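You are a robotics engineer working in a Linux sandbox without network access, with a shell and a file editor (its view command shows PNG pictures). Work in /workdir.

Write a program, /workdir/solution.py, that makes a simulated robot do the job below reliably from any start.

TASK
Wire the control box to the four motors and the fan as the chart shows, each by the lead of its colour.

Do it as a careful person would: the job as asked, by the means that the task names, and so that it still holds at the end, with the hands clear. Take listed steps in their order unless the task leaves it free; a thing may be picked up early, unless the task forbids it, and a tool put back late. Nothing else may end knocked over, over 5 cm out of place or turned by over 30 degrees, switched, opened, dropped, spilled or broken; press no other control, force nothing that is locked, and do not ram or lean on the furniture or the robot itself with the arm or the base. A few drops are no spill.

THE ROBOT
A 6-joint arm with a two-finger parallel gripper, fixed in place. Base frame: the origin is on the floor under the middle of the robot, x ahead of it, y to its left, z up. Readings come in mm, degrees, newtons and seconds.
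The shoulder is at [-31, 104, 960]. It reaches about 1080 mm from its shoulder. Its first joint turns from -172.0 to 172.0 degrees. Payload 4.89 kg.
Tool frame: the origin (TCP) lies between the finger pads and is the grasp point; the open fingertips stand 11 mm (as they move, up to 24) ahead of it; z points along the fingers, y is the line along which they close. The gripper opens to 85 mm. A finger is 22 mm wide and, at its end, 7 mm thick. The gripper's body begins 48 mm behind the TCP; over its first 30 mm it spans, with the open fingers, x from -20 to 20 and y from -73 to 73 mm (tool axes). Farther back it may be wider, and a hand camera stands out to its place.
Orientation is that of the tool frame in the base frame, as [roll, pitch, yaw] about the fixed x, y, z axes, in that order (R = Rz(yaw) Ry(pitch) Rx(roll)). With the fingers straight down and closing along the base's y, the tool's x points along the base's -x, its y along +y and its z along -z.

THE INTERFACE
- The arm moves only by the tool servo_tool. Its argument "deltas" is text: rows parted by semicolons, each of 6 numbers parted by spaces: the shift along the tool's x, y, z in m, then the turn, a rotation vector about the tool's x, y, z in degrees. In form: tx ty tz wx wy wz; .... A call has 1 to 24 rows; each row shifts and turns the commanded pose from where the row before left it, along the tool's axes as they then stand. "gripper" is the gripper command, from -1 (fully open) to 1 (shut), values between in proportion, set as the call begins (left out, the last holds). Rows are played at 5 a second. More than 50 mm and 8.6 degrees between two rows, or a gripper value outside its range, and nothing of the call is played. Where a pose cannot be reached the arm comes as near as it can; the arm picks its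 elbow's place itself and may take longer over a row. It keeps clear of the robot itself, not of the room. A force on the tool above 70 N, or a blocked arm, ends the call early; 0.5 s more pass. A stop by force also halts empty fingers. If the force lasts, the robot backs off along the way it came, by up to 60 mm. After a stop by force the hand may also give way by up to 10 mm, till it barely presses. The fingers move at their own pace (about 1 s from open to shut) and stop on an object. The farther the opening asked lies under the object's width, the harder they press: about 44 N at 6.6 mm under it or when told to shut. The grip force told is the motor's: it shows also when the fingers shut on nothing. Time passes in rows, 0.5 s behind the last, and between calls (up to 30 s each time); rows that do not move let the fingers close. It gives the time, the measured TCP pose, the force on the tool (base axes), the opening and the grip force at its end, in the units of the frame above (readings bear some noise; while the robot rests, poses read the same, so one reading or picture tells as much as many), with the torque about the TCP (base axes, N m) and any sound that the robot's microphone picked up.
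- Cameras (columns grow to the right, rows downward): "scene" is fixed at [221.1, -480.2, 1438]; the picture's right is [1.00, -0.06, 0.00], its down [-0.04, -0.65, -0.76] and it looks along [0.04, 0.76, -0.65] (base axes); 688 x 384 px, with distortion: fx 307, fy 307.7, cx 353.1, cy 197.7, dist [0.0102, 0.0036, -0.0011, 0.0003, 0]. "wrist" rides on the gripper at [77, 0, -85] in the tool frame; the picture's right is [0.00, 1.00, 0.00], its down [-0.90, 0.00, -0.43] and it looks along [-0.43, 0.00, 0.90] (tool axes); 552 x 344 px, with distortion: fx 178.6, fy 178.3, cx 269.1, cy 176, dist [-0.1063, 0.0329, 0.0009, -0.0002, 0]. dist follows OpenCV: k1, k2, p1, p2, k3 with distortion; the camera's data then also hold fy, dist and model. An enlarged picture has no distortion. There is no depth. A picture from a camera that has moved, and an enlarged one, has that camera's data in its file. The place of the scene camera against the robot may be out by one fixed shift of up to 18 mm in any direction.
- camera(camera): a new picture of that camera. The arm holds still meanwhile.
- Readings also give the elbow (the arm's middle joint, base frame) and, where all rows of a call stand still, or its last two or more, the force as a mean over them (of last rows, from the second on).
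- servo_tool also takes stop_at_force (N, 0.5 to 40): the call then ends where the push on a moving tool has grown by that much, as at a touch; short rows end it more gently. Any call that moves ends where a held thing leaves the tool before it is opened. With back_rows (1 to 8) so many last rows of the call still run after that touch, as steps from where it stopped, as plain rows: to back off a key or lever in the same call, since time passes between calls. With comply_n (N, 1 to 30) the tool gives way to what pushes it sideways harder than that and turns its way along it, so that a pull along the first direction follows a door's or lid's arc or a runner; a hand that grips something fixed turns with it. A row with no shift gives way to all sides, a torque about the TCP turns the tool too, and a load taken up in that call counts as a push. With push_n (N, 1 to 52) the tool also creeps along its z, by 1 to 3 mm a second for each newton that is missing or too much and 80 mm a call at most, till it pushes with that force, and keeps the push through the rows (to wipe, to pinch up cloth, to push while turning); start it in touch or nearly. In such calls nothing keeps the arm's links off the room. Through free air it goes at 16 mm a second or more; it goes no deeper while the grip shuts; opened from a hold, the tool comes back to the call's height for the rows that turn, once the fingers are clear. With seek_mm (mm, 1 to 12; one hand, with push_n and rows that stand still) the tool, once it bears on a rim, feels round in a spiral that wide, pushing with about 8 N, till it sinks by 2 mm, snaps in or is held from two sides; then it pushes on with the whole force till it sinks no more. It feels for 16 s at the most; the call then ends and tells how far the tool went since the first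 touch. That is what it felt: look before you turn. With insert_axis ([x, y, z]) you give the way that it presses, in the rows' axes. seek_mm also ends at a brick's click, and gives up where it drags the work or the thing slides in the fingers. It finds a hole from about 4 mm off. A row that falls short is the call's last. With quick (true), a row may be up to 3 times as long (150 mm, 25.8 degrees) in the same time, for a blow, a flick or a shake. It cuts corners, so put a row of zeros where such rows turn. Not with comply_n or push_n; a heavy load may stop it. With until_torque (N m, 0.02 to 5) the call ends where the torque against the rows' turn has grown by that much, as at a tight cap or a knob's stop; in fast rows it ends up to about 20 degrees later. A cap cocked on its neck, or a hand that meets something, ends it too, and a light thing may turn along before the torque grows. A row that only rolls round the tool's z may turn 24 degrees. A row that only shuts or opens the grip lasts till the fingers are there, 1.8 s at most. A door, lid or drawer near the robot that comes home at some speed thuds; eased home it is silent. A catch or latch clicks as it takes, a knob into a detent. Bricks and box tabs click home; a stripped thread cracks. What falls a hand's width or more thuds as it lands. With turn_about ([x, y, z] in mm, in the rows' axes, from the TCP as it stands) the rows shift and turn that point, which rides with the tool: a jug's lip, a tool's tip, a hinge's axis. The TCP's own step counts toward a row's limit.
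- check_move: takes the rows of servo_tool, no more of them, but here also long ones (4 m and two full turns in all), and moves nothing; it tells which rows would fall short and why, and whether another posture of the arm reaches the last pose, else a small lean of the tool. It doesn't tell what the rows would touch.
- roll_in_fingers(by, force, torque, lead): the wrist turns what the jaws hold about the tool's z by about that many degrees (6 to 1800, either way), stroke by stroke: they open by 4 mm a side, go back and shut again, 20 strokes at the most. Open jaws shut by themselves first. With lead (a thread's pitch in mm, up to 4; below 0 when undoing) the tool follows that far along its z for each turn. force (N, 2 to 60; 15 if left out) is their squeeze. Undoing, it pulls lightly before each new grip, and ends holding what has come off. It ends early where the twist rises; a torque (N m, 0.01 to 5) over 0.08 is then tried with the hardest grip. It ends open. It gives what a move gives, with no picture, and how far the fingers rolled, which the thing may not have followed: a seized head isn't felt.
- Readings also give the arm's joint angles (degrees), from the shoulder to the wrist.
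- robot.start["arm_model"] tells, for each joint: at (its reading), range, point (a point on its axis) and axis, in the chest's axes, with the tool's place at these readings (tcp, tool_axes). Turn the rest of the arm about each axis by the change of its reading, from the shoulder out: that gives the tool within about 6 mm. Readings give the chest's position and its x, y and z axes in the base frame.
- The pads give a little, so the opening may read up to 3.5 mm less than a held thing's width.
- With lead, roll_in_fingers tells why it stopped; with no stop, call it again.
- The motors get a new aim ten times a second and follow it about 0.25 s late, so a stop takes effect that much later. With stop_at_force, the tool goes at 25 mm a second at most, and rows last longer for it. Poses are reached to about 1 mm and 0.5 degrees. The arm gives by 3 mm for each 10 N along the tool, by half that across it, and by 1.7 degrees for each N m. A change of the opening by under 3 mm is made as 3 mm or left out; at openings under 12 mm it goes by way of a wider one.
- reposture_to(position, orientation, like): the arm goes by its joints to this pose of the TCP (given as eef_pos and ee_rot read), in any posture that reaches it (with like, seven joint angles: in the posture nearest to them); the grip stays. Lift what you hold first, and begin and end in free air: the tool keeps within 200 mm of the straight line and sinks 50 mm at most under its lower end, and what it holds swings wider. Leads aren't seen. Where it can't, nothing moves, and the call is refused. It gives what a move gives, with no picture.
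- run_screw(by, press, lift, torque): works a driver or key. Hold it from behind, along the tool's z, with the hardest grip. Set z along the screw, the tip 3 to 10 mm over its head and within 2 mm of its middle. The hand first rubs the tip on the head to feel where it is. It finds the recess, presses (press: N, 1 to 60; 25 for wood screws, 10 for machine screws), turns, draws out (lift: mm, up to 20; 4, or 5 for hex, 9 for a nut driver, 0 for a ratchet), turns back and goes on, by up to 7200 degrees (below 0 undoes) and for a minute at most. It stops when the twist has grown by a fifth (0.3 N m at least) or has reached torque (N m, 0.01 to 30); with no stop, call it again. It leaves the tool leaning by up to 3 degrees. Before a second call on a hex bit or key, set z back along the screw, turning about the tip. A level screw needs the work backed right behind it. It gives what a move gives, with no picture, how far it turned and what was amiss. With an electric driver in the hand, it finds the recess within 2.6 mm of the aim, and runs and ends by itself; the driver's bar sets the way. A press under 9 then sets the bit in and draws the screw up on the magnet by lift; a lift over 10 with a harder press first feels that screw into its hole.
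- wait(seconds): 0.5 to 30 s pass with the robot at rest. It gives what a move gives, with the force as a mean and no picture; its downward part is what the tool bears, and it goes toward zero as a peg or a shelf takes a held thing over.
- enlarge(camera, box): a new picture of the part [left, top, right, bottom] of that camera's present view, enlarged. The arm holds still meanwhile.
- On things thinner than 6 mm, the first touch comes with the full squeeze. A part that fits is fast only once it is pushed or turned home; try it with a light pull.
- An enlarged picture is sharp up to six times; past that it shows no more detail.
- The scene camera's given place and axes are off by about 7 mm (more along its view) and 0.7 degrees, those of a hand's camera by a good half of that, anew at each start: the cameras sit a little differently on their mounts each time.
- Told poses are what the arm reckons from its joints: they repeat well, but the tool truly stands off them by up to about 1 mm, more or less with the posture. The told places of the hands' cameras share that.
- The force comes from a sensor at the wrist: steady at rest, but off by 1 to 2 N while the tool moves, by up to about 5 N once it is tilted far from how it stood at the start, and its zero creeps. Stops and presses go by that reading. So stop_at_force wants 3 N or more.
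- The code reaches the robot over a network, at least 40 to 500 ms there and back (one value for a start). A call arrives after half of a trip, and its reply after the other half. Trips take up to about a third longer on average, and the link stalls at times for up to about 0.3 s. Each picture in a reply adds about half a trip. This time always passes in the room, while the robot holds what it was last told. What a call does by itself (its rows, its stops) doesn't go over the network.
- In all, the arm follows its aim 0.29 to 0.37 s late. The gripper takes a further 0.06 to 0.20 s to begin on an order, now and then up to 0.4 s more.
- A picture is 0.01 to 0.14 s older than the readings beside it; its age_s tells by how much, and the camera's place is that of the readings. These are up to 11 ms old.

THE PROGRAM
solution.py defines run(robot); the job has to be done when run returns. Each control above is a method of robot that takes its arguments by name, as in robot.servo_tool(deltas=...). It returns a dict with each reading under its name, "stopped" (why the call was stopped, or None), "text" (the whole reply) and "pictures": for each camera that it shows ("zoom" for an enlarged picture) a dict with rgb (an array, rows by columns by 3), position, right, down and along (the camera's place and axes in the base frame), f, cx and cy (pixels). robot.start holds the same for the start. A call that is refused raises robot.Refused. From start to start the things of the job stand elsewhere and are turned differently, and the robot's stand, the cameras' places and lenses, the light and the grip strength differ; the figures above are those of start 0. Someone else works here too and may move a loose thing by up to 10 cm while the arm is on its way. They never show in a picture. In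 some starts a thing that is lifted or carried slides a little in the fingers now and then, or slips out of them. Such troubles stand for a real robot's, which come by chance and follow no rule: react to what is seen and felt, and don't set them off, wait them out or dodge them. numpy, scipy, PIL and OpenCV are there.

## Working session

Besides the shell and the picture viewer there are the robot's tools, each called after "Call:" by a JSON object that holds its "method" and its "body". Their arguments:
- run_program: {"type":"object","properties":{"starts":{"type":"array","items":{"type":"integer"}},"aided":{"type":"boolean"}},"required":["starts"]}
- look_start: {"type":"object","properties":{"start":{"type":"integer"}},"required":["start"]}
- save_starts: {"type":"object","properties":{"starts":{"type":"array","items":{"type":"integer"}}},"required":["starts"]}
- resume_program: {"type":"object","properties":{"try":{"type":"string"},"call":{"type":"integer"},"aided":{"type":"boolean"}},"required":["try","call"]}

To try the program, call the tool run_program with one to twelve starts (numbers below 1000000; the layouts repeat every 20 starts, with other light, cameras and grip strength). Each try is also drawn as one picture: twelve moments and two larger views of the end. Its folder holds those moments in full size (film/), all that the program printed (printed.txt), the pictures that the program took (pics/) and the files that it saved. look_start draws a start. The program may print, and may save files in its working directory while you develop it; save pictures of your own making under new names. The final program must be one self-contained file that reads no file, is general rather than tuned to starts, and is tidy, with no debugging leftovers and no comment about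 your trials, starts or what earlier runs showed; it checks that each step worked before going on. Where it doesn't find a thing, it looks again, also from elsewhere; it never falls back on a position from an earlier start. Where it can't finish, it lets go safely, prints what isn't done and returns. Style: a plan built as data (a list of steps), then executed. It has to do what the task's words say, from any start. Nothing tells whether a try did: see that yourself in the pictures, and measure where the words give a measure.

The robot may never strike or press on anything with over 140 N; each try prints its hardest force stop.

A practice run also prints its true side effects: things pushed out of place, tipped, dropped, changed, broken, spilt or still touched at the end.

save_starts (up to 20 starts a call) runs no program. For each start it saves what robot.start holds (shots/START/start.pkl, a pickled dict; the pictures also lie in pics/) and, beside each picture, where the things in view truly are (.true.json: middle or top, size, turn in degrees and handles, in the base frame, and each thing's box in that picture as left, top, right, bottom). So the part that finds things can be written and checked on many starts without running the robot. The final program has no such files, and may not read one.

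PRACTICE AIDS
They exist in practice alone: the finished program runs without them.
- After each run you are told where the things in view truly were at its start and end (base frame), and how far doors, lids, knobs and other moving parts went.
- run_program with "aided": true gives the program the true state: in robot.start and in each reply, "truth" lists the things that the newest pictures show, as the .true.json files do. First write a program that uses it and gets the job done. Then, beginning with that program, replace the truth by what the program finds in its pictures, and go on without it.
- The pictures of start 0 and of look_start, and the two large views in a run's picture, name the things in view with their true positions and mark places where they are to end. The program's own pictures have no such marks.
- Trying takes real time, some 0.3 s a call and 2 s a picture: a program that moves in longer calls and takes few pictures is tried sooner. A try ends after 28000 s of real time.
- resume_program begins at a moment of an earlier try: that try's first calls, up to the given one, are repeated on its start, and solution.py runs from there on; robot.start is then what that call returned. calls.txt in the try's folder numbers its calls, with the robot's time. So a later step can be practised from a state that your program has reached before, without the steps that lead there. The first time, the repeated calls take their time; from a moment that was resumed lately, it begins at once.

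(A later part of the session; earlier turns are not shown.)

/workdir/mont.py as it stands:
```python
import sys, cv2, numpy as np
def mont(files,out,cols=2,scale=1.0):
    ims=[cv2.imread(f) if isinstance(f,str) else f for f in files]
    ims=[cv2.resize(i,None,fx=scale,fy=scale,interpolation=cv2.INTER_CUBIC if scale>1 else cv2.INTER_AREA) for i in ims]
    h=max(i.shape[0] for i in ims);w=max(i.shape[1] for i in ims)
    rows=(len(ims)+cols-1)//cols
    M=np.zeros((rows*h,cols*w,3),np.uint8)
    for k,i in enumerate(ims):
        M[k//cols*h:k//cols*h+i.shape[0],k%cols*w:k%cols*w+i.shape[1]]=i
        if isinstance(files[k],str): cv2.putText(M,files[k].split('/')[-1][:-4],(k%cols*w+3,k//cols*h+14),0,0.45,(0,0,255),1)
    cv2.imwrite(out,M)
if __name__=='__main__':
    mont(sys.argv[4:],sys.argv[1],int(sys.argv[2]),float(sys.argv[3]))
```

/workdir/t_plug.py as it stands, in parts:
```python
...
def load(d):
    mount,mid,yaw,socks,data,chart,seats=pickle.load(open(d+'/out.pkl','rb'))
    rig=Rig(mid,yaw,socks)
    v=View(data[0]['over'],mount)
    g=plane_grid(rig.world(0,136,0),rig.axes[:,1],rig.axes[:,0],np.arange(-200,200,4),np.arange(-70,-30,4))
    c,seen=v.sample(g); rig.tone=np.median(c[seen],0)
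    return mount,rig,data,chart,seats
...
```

Call:
{"method": "run_program", "body": {"starts": [68,75,93,4711,82344,500007]}}

```text
start 68: the program ran to its end; ended at 924 s after 481 calls; force stops 0; side effects: none; picture: runs/032_start68/film.png
truly, at the start (base frame, mm): red lead middle [659.0, 388.0, 743.0]; red plug middle [773.0, 411.0, 748.0], turned -98.0 degrees; red plug middle [762.0, 335.0, 748.0], turned -98.0 degrees; green lead middle [612.0, 278.0, 743.0]; green plug middle [727.0, 289.0, 748.0], turned -103.0 degrees; green plug middle [710.0, 215.0, 748.0], turned -103.0 degrees; blue lead middle [701.0, 90.0, 743.0]; blue plug middle [799.0, 153.0, 748.0], turned -77.0 degrees; blue plug middle [817.0, 79.0, 748.0], turned -77.0 degrees; yellow lead middle [679.0, -136.0, 743.0]; yellow plug middle [770.0, -65.0, 748.0], turned -70.0 degrees; yellow plug middle [795.0, -136.0, 748.0], turned -70.0 degrees; black lead middle [621.0, -226.0, 744.0]; black plug middle [729.0, -179.0, 748.0], turned -84.0 degrees; black plug middle [732.0, -260.0, 748.0], turned -89.0 degrees
truly, at the end (base frame, mm): red lead middle [751.0, 293.0, 761.0]; red plug middle [847.0, 410.0, 776.0], turned -90.0 degrees; red plug middle [847.0, 174.0, 776.0], turned -90.0 degrees; green lead middle [740.0, 268.0, 756.0]; green plug middle [847.0, 315.0, 776.0], turned -90.0 degrees; green plug middle [847.0, 218.0, 776.0], turned -90.0 degrees; blue lead middle [744.0, 40.0, 756.0]; blue plug middle [847.0, 130.0, 776.0], turned -90.0 degrees; blue plug middle [847.0, -50.0, 775.0], turned -90.0 degrees; yellow lead middle [744.0, -47.0, 755.0]; yellow plug middle [847.0, 42.0, 776.0], turned -90.0 degrees; yellow plug middle [847.0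, -135.0, 776.0], turned -90.0 degrees; black lead middle [772.0, -67.0, 766.0]; black plug middle [847.0, 86.0, 776.0], turned -90.0 degrees; black plug middle [847.0, -220.0, 776.0], turned -90.0 degrees

start 75: the program ran to its end; ended at 767 s after 424 calls; force stops 0; side effects: none; picture: runs/032_start75/film.png
truly, at the start (base frame, mm): red lead middle [542.0, 366.0, 744.0]; red plug middle [651.0, 416.0, 748.0], turned -83.0 degrees; red plug middle [651.0, 341.0, 748.0], turned -83.0 degrees; green lead middle [538.0, 268.0, 745.0]; green plug middle [650.0, 287.0, 748.0], turned -98.0 degrees; green plug middle [641.0, 213.0, 748.0], turned -100.0 degrees; blue lead middle [492.0, 168.0, 743.0]; blue plug middle [608.0, 144.0, 748.0], turned -120.0 degrees; blue plug middle [565.0, 81.0, 748.0], turned -123.0 degrees; yellow lead middle [555.0, -55.0, 743.0]; yellow plug middle [663.0, -12.0, 748.0], turned -88.0 degrees; yellow plug middle [666.0, -88.0, 748.0], turned -88.0 degrees; black lead middle [593.0, -346.0, 743.0]; black plug middle [659.0, -250.0, 748.0], turned -54.0 degrees; black plug middle [703.0, -312.0, 748.0], turned -54.0 degrees
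truly, at the end (base frame, mm): red lead middle [602.0, 293.0, 758.0]; red plug middle [697.0, 410.0, 776.0], turned -90.0 degrees; red plug middle [697.0, 175.0, 777.0], turned -90.0 degrees; green lead middle [590.0, 263.0, 757.0]; green plug middle [697.0, 315.0, 776.0], turned -90.0 degrees; green plug middle [697.0, 218.0, 776.0], turned -90.0 degrees; blue lead middle [594.0, 41.0, 757.0]; blue plug middle [697.0, 130.0, 776.0], turned -90.0 degrees; blue plug middle [697.0, -49.0, 776.0], turned -90.0 degrees; yellow lead middle [594.0, -45.0, 755.0]; yellow plug middle [697.0, 42.0, 776.0], turned -90.0 degrees; yellow plug middle [697.0, -134.0, 776.0], turned -91.0 degrees; black lead middle [622.0, -66.0, 765.0]; black plug middle [697.0, 86.0, 776.0], turned -90.0 degrees; black plug middle [697.0, -220.0, 775.0], turned -90.0 degrees

start 93: the program ran to its end; ended at 653 s after 445 calls; force stops 0; side effects: none; picture: runs/032_start93/film.png
truly, at the start (base frame, mm): red lead middle [509.0, 278.0, 741.0]; red plug middle [622.0, 304.0, 748.0], turned -96.0 degrees; red plug middle [614.0, 228.0, 748.0], turned -96.0 degrees; green lead middle [624.0, 168.0, 743.0]; green plug middle [733.0, 205.0, 748.0], turned -90.0 degrees; green plug middle [733.0, 129.0, 748.0], turned -90.0 degrees; blue lead middle [629.0, 12.0, 743.0]; blue plug middle [724.0, 80.0, 748.0], turned -74.0 degrees; blue plug middle [745.0, 7.0, 748.0], turned -74.0 degrees; yellow lead middle [616.0, -119.0, 743.0]; yellow plug middle [707.0, -47.0, 748.0], turned -70.0 degrees; yellow plug middle [732.0, -118.0, 748.0], turned -70.0 degrees; black lead middle [589.0, -293.0, 743.0]; black plug middle [664.0, -204.0, 748.0], turned -59.0 degrees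; black plug middle [702.0, -270.0, 748.0], turned -59.0 degrees
truly, at the end (base frame, mm): red lead middle [701.0, 244.0, 761.0]; red plug middle [797.0, 360.0, 776.0], turned -90.0 degrees; red plug middle [797.0, 125.0, 776.0], turned -90.0 degrees; green lead middle [690.0, 217.0, 756.0]; green plug middle [797.0, 266.0, 776.0], turned -90.0 degrees; green plug middle [797.0, 169.0, 776.0], turned -90.0 degrees; blue lead middle [694.0, -10.0, 757.0]; blue plug middle [797.0, 80.0, 776.0], turned -90.0 degrees; blue plug middle [797.0, -99.0, 776.0], turned -90.0 degrees; yellow lead middle [694.0, -96.0, 756.0]; yellow plug middle [797.0, -8.0, 776.0], turned -89.0 degrees; yellow plug middle [797.0, -185.0, 776.0], turned -90.0 degrees; black lead middle [722.0, -116.0, 766.0]; black plug middle [797.0, 36.0, 776.0], turned -90.0 degrees; black plug middle [797.0, -270.0, 776.0], turned -90.0 degrees

start 4711: the program ran to its end; ended at 787 s after 443 calls; force stops 0; side effects: none; picture: runs/032_start4711/film.png
truly, at the start (base frame, mm): red lead middle [510.0, 221.0, 744.0]; red plug middle [599.0, 295.0, 748.0], turned -68.0 degrees; red plug middle [627.0, 225.0, 748.0], turned -70.0 degrees; green lead middle [485.0, 121.0, 744.0]; green plug middle [599.0, 101.0, 748.0], turned -117.0 degrees; green plug middle [563.0, 36.0, 748.0], turned -119.0 degrees; blue lead middle [513.0, -122.0, 743.0]; blue plug middle [604.0, -54.0, 748.0], turned -77.0 degrees; blue plug middle [632.0, -127.0, 748.0], turned -74.0 degrees; yellow lead middle [451.0, -146.0, 744.0]; yellow plug middle [563.0, -119.0, 748.0], turned -95.0 degrees; yellow plug middle [558.0, -195.0, 748.0], turned -97.0 degrees; black lead middle [449.0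, -275.0, 743.0]; black plug middle [560.0, -308.0, 748.0], turned -126.0 degrees; black plug middle [515.0, -370.0, 748.0], turned -126.0 degrees
truly, at the end (base frame, mm): red lead middle [602.0, 142.0, 757.0]; red plug middle [697.0, 260.0, 776.0], turned -90.0 degrees; red plug middle [697.0, 25.0, 776.0], turned -90.0 degrees; green lead middle [590.0, 116.0, 756.0]; green plug middle [697.0, 165.0, 776.0], turned -90.0 degrees; green plug middle [697.0, 68.0, 776.0], turned -90.0 degrees; blue lead middle [594.0, -110.0, 756.0]; blue plug middle [697.0, -20.0, 776.0], turned -90.0 degrees; blue plug middle [697.0, -200.0, 776.0], turned -90.0 degrees; yellow lead middle [594.0, -195.0, 756.0]; yellow plug middle [697.0, -108.0, 776.0], turned -90.0 degrees; yellow plug middle [697.0, -285.0, 776.0], turned -90.0 degrees; black lead middle [622.0, -216.0, 765.0]; black plug middle [697.0, -64.0, 776.0], turned -90.0 degrees; black plug middle [697.0, -369.0, 776.0], turned -90.0 degrees

start 82344: the program ran to its end; ended at 676 s after 427 calls; force stops 0; side effects: none; picture: runs/032_start82344/film.png
truly, at the start (base frame, mm): red lead middle [596.0, 277.0, 743.0]; red plug middle [702.0, 324.0, 748.0], turned -85.0 degrees; red plug middle [708.0, 248.0, 748.0], turned -85.0 degrees; green lead middle [535.0, 150.0, 744.0]; green plug middle [644.0, 187.0, 748.0], turned -90.0 degrees; green plug middle [646.0, 111.0, 748.0], turned -91.0 degrees; blue lead middle [603.0, 94.0, 743.0]; blue plug middle [706.0, 148.0, 748.0], turned -82.0 degrees; blue plug middle [717.0, 73.0, 748.0], turned -82.0 degrees; yellow lead middle [540.0, -237.0, 743.0]; yellow plug middle [612.0, -146.0, 748.0], turned -58.0 degrees; yellow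 plug middle [653.0, -210.0, 748.0], turned -58.0 degrees; black lead middle [541.0, -382.0, 743.0]; black plug middle [624.0, -301.0, 748.0], turned -65.0 degrees; black plug middle [656.0, -369.0, 748.0], turned -65.0 degrees
truly, at the end (base frame, mm): red lead middle [651.0, 192.0, 761.0]; red plug middle [747.0, 310.0, 776.0], turned -90.0 degrees; red plug middle [747.0, 74.0, 776.0], turned -90.0 degrees; green lead middle [639.0, 167.0, 757.0]; green plug middle [747.0, 215.0, 776.0], turned -90.0 degrees; green plug middle [746.0, 118.0, 777.0], turned -90.0 degrees; blue lead middle [644.0, -58.0, 757.0]; blue plug middle [747.0, 30.0, 776.0], turned -90.0 degrees; blue plug middle [747.0, -150.0, 776.0], turned -91.0 degrees; yellow lead middle [644.0, -147.0, 755.0]; yellow plug middle [747.0, -58.0, 776.0], turned -90.0 degrees; yellow plug middle [747.0, -235.0, 776.0], turned -90.0 degrees; black lead middle [672.0, -167.0, 766.0]; black plug middle [747.0, -14.0, 776.0], turned -90.0 degrees; black plug middle [747.0, -320.0, 776.0], turned -90.0 degrees

start 500007: the program ran to its end; ended at 696 s after 436 calls; force stops 0; side effects: none; picture: runs/032_start500007/film.png
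truly, at the start (base frame, mm): red lead middle [580.0, 365.0, 742.0]; red plug middle [696.0, 370.0, 748.0], turned -107.0 degrees; red plug middle [674.0, 297.0, 748.0], turned -107.0 degrees; green lead middle [684.0, 214.0, 743.0]; green plug middle [796.0, 243.0, 748.0], turned -95.0 degrees; green plug middle [790.0, 167.0, 748.0], turned -95.0 degrees; blue lead middle [640.0, 25.0, 743.0]; blue plug middle [750.0, 61.0, 748.0], turned -90.0 degrees; blue plug middle [749.0, -15.0, 748.0], turned -94.0 degrees; yellow lead middle [571.0, -65.0, 742.0]; yellow plug middle [683.0, -28.0, 748.0], turned -88.0 degrees; yellow plug middle [679.0, -104.0, 748.0], turned -92.0 degrees; black lead middle [592.0, -285.0, 743.0]; black plug middle [678.0, -207.0, 748.0], turned -67.0 degrees; black plug middle [708.0, -277.0, 748.0], turned -67.0 degrees
truly, at the end (base frame, mm): red lead middle [751.0, 243.0, 760.0]; red plug middle [847.0, 360.0, 776.0], turned -90.0 degrees; red plug middle [847.0, 124.0, 775.0], turned -90.0 degrees; green lead middle [740.0, 218.0, 756.0]; green plug middle [847.0, 265.0, 776.0], turned -90.0 degrees; green plug middle [847.0, 169.0, 776.0], turned -90.0 degrees; blue lead middle [744.0, -8.0, 757.0]; blue plug middle [847.0, 80.0, 776.0], turned -90.0 degrees; blue plug middle [847.0, -100.0, 776.0], turned -90.0 degrees; yellow lead middle [744.0, -96.0, 756.0]; yellow plug middle [847.0, -8.0, 776.0], turned -89.0 degrees; yellow plug middle [847.0, -184.0, 776.0], turned -91.0 degrees; black lead middle [772.0, -116.0, 764.0]; black plug middle [847.0, 36.0, 776.0], turned -90.0 degrees; black plug middle [847.0, -270.0, 776.0], turned -90.0 degrees
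```

```bash
cd /workdir && md5sum solution.py final.py && for d in runs/031_* runs/032_*; do echo "$d: [$(cat $d/printed.txt)]"; done
```

```text
dd411fae8292b6755840ca101de72ccb  solution.py
dd411fae8292b6755840ca101de72ccb  final.py
runs/031_start56: []
runs/031_start57: []
runs/031_start58: []
runs/031_start59: []
runs/031_start60: []
runs/031_start66: []
runs/032_start4711: []
runs/032_start500007: []
runs/032_start68: []
runs/032_start75: []
runs/032_start82344: []
runs/032_start93: []
```

```bash
cd /workdir && python - <<'EOF'
import glob,json,re,cv2,numpy as np
from mont import mont
odd=[]
for d in sorted(glob.glob('runs/03[12]_*')):
    P=sorted([f for f in glob.glob(d+'/pics/*.png') if 'scene' not in f],key=lambda f:int(f.split('/')[-1].split('_')[0]))
    J=[json.load(open(f[:-3]+'json')) for f in P]; f0=J[0]['f']
    s=''
    for j in J:
        span=552*f0/j['f']
        s+='F' if span<98 else 'S' if span<110 else 'h' if span<145 else 'i' if 200<span<215 else '.'
    t=re.sub(r'\.*iii(iii)?hFFS','+',s); print(d[9:],re.sub(r'\.+','.',t))
    for m in re.finditer(r'h(?!FFS)F*',s): odd.append((d,P,m.start(),m.end()))
    if '82344' in d: keep=[P[-8],P[-7]]
ims=[]
for d,P,a,b in odd:
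    for k in range(a,a+4):
        im=np.ascontiguousarray(cv2.imread(P[k])[::-1,::-1]); cv2.putText(im,f'{d[14:]} {k}',(5,335),0,1.3,(0,0,255),3); ims.append(im)
ims+=[np.ascontiguousarray(cv2.imread(f)[::-1,::-1]) for f in keep]
mont(ims,'pics/v1.png',4,0.55)
EOF
```

```text
start56 .hFFS.hFFS.hFFS.hFFS.hFFS.hFFS.hFFS.hFFS.hFFS.hFFSSSSSSSSSSS
start57 .hFFS.hFFS.hFFS.hFFS.hFFS.hFFS.hFFS.hFFS.hFFS.hFFSSSSSSSSSSS
start58 .hFFS.hFFS.hFFS.hFFS.hFFS.hFFS.hFFS.hFFS.hFFS.hFFSSSSSSSSSSS
start59 .hFFS.hFFS.hFFS.hFFS.hFFS.hFFS.hFFS.hFFS.hFFS.hFFSSSSSSSSSSSSS
start60 .hSSS.hSSS.hSSS.hSSS.hSSS.hSSS.hSSS.hSSS.hSSS.hSSSSSSSSSSSSSS
start66 .hSSS.hSSS.hSSS.hSSS.hSSS.hSSS.hSSS.hSSS.hSSS.hSSSSSSSSSSSSSS
start4711 .hFFS.hFFS.hFFS.hFFS.hFFS.hFFS.hFFS.hFFS.hFFS.hFFSSSSSSSSSSS
start500007 .hSSS.hSSS.hSSS.hSSS.hSSS.hSSS.hSSS.hSSS.hSSS.hSSSSSSSSSSSSS
start68 .hFFS.hFFS.hF.hFFS.hFFS.hFFS.hFFS.hFFS.hFFS.hFFS.hFFSSSSSSSSSSS
start75 .hFFS.hFFS.hFFS.hFFS.hFFS.hFFS.hFFS.hFFS.hFFS.hFFSSSSSSSSSSS
start82344 .hFFS.hFFS.hFFS.hFFS.hFFS.hFFS.hFFS.hFFS.hFFS.hFFSSSSSSSSSSS
start93 .hFFS.hFFS.hFFS.hFFS.hFFS.hFFS.hFFS.hFFS.hFFS.hFFSSSSSSSSSSS
```

View /workdir/pics/v1.png

```text
read_image /workdir/pics/v1.png failed: ret.returncode=1, ret.stderr=b'convert: the picture is 1216x6112 pixels; each side may be at most 4096\n'
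```

```bash
cd /workdir && python - <<'EOF'
import glob,json,re,cv2,numpy as np
from mont import mont
def load(d):
    P=sorted([f for f in glob.glob(d+'/pics/*.png') if 'scene' not in f],key=lambda f:int(f.split('/')[-1].split('_')[0]))
    J=[json.load(open(f[:-3]+'json')) for f in P]; f0=J[0]['f']
    return P,''.join('F' if 552*f0/j['f']<110 else 'h' if 552*f0/j['f']<145 else '.' for j in J)
P,s=load('runs/032_start68'); a=re.search(r'hF\.',s).start()
fs=[P[k] for k in (a-1,a,a+1,a+5,a+8,a+9)]
P,_=load('runs/032_start82344'); fs+=[P[-8],P[-7]]
mont([np.ascontiguousarray(cv2.imread(f)[::-1,::-1]) for f in fs],'pics/v1.png',4,0.7)
EOF
grep -l -i thud runs/03[12]_*/calls.txt; md5sum solution.py
```

```text
dd411fae8292b6755840ca101de72ccb  solution.py
```

View /workdir/pics/v1.png

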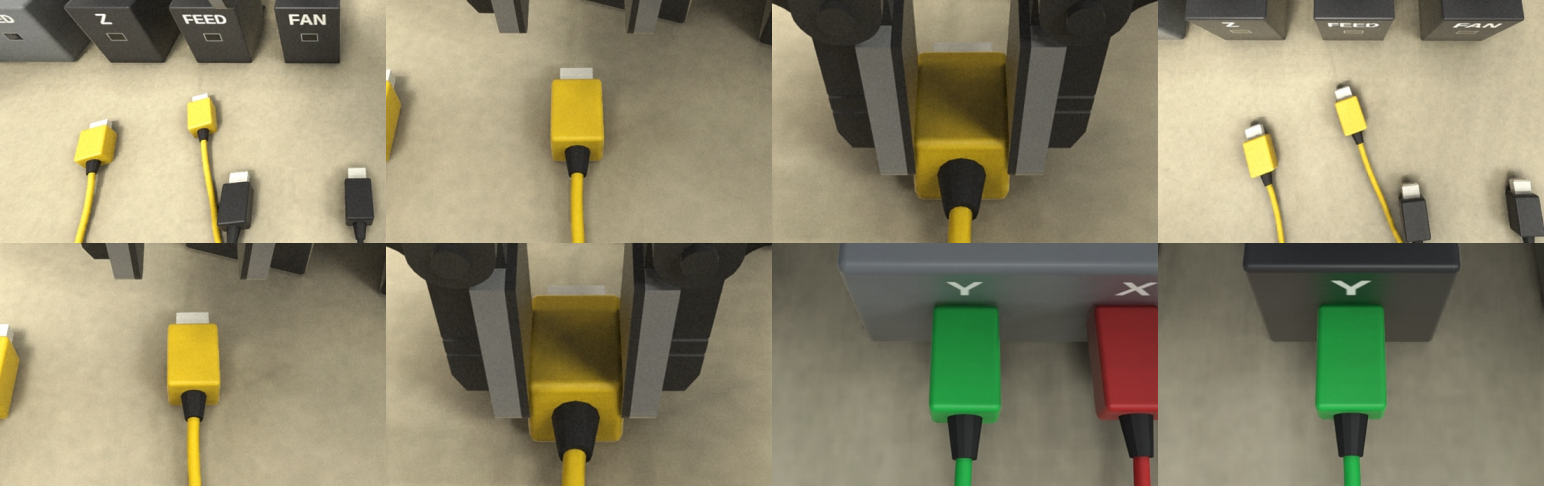

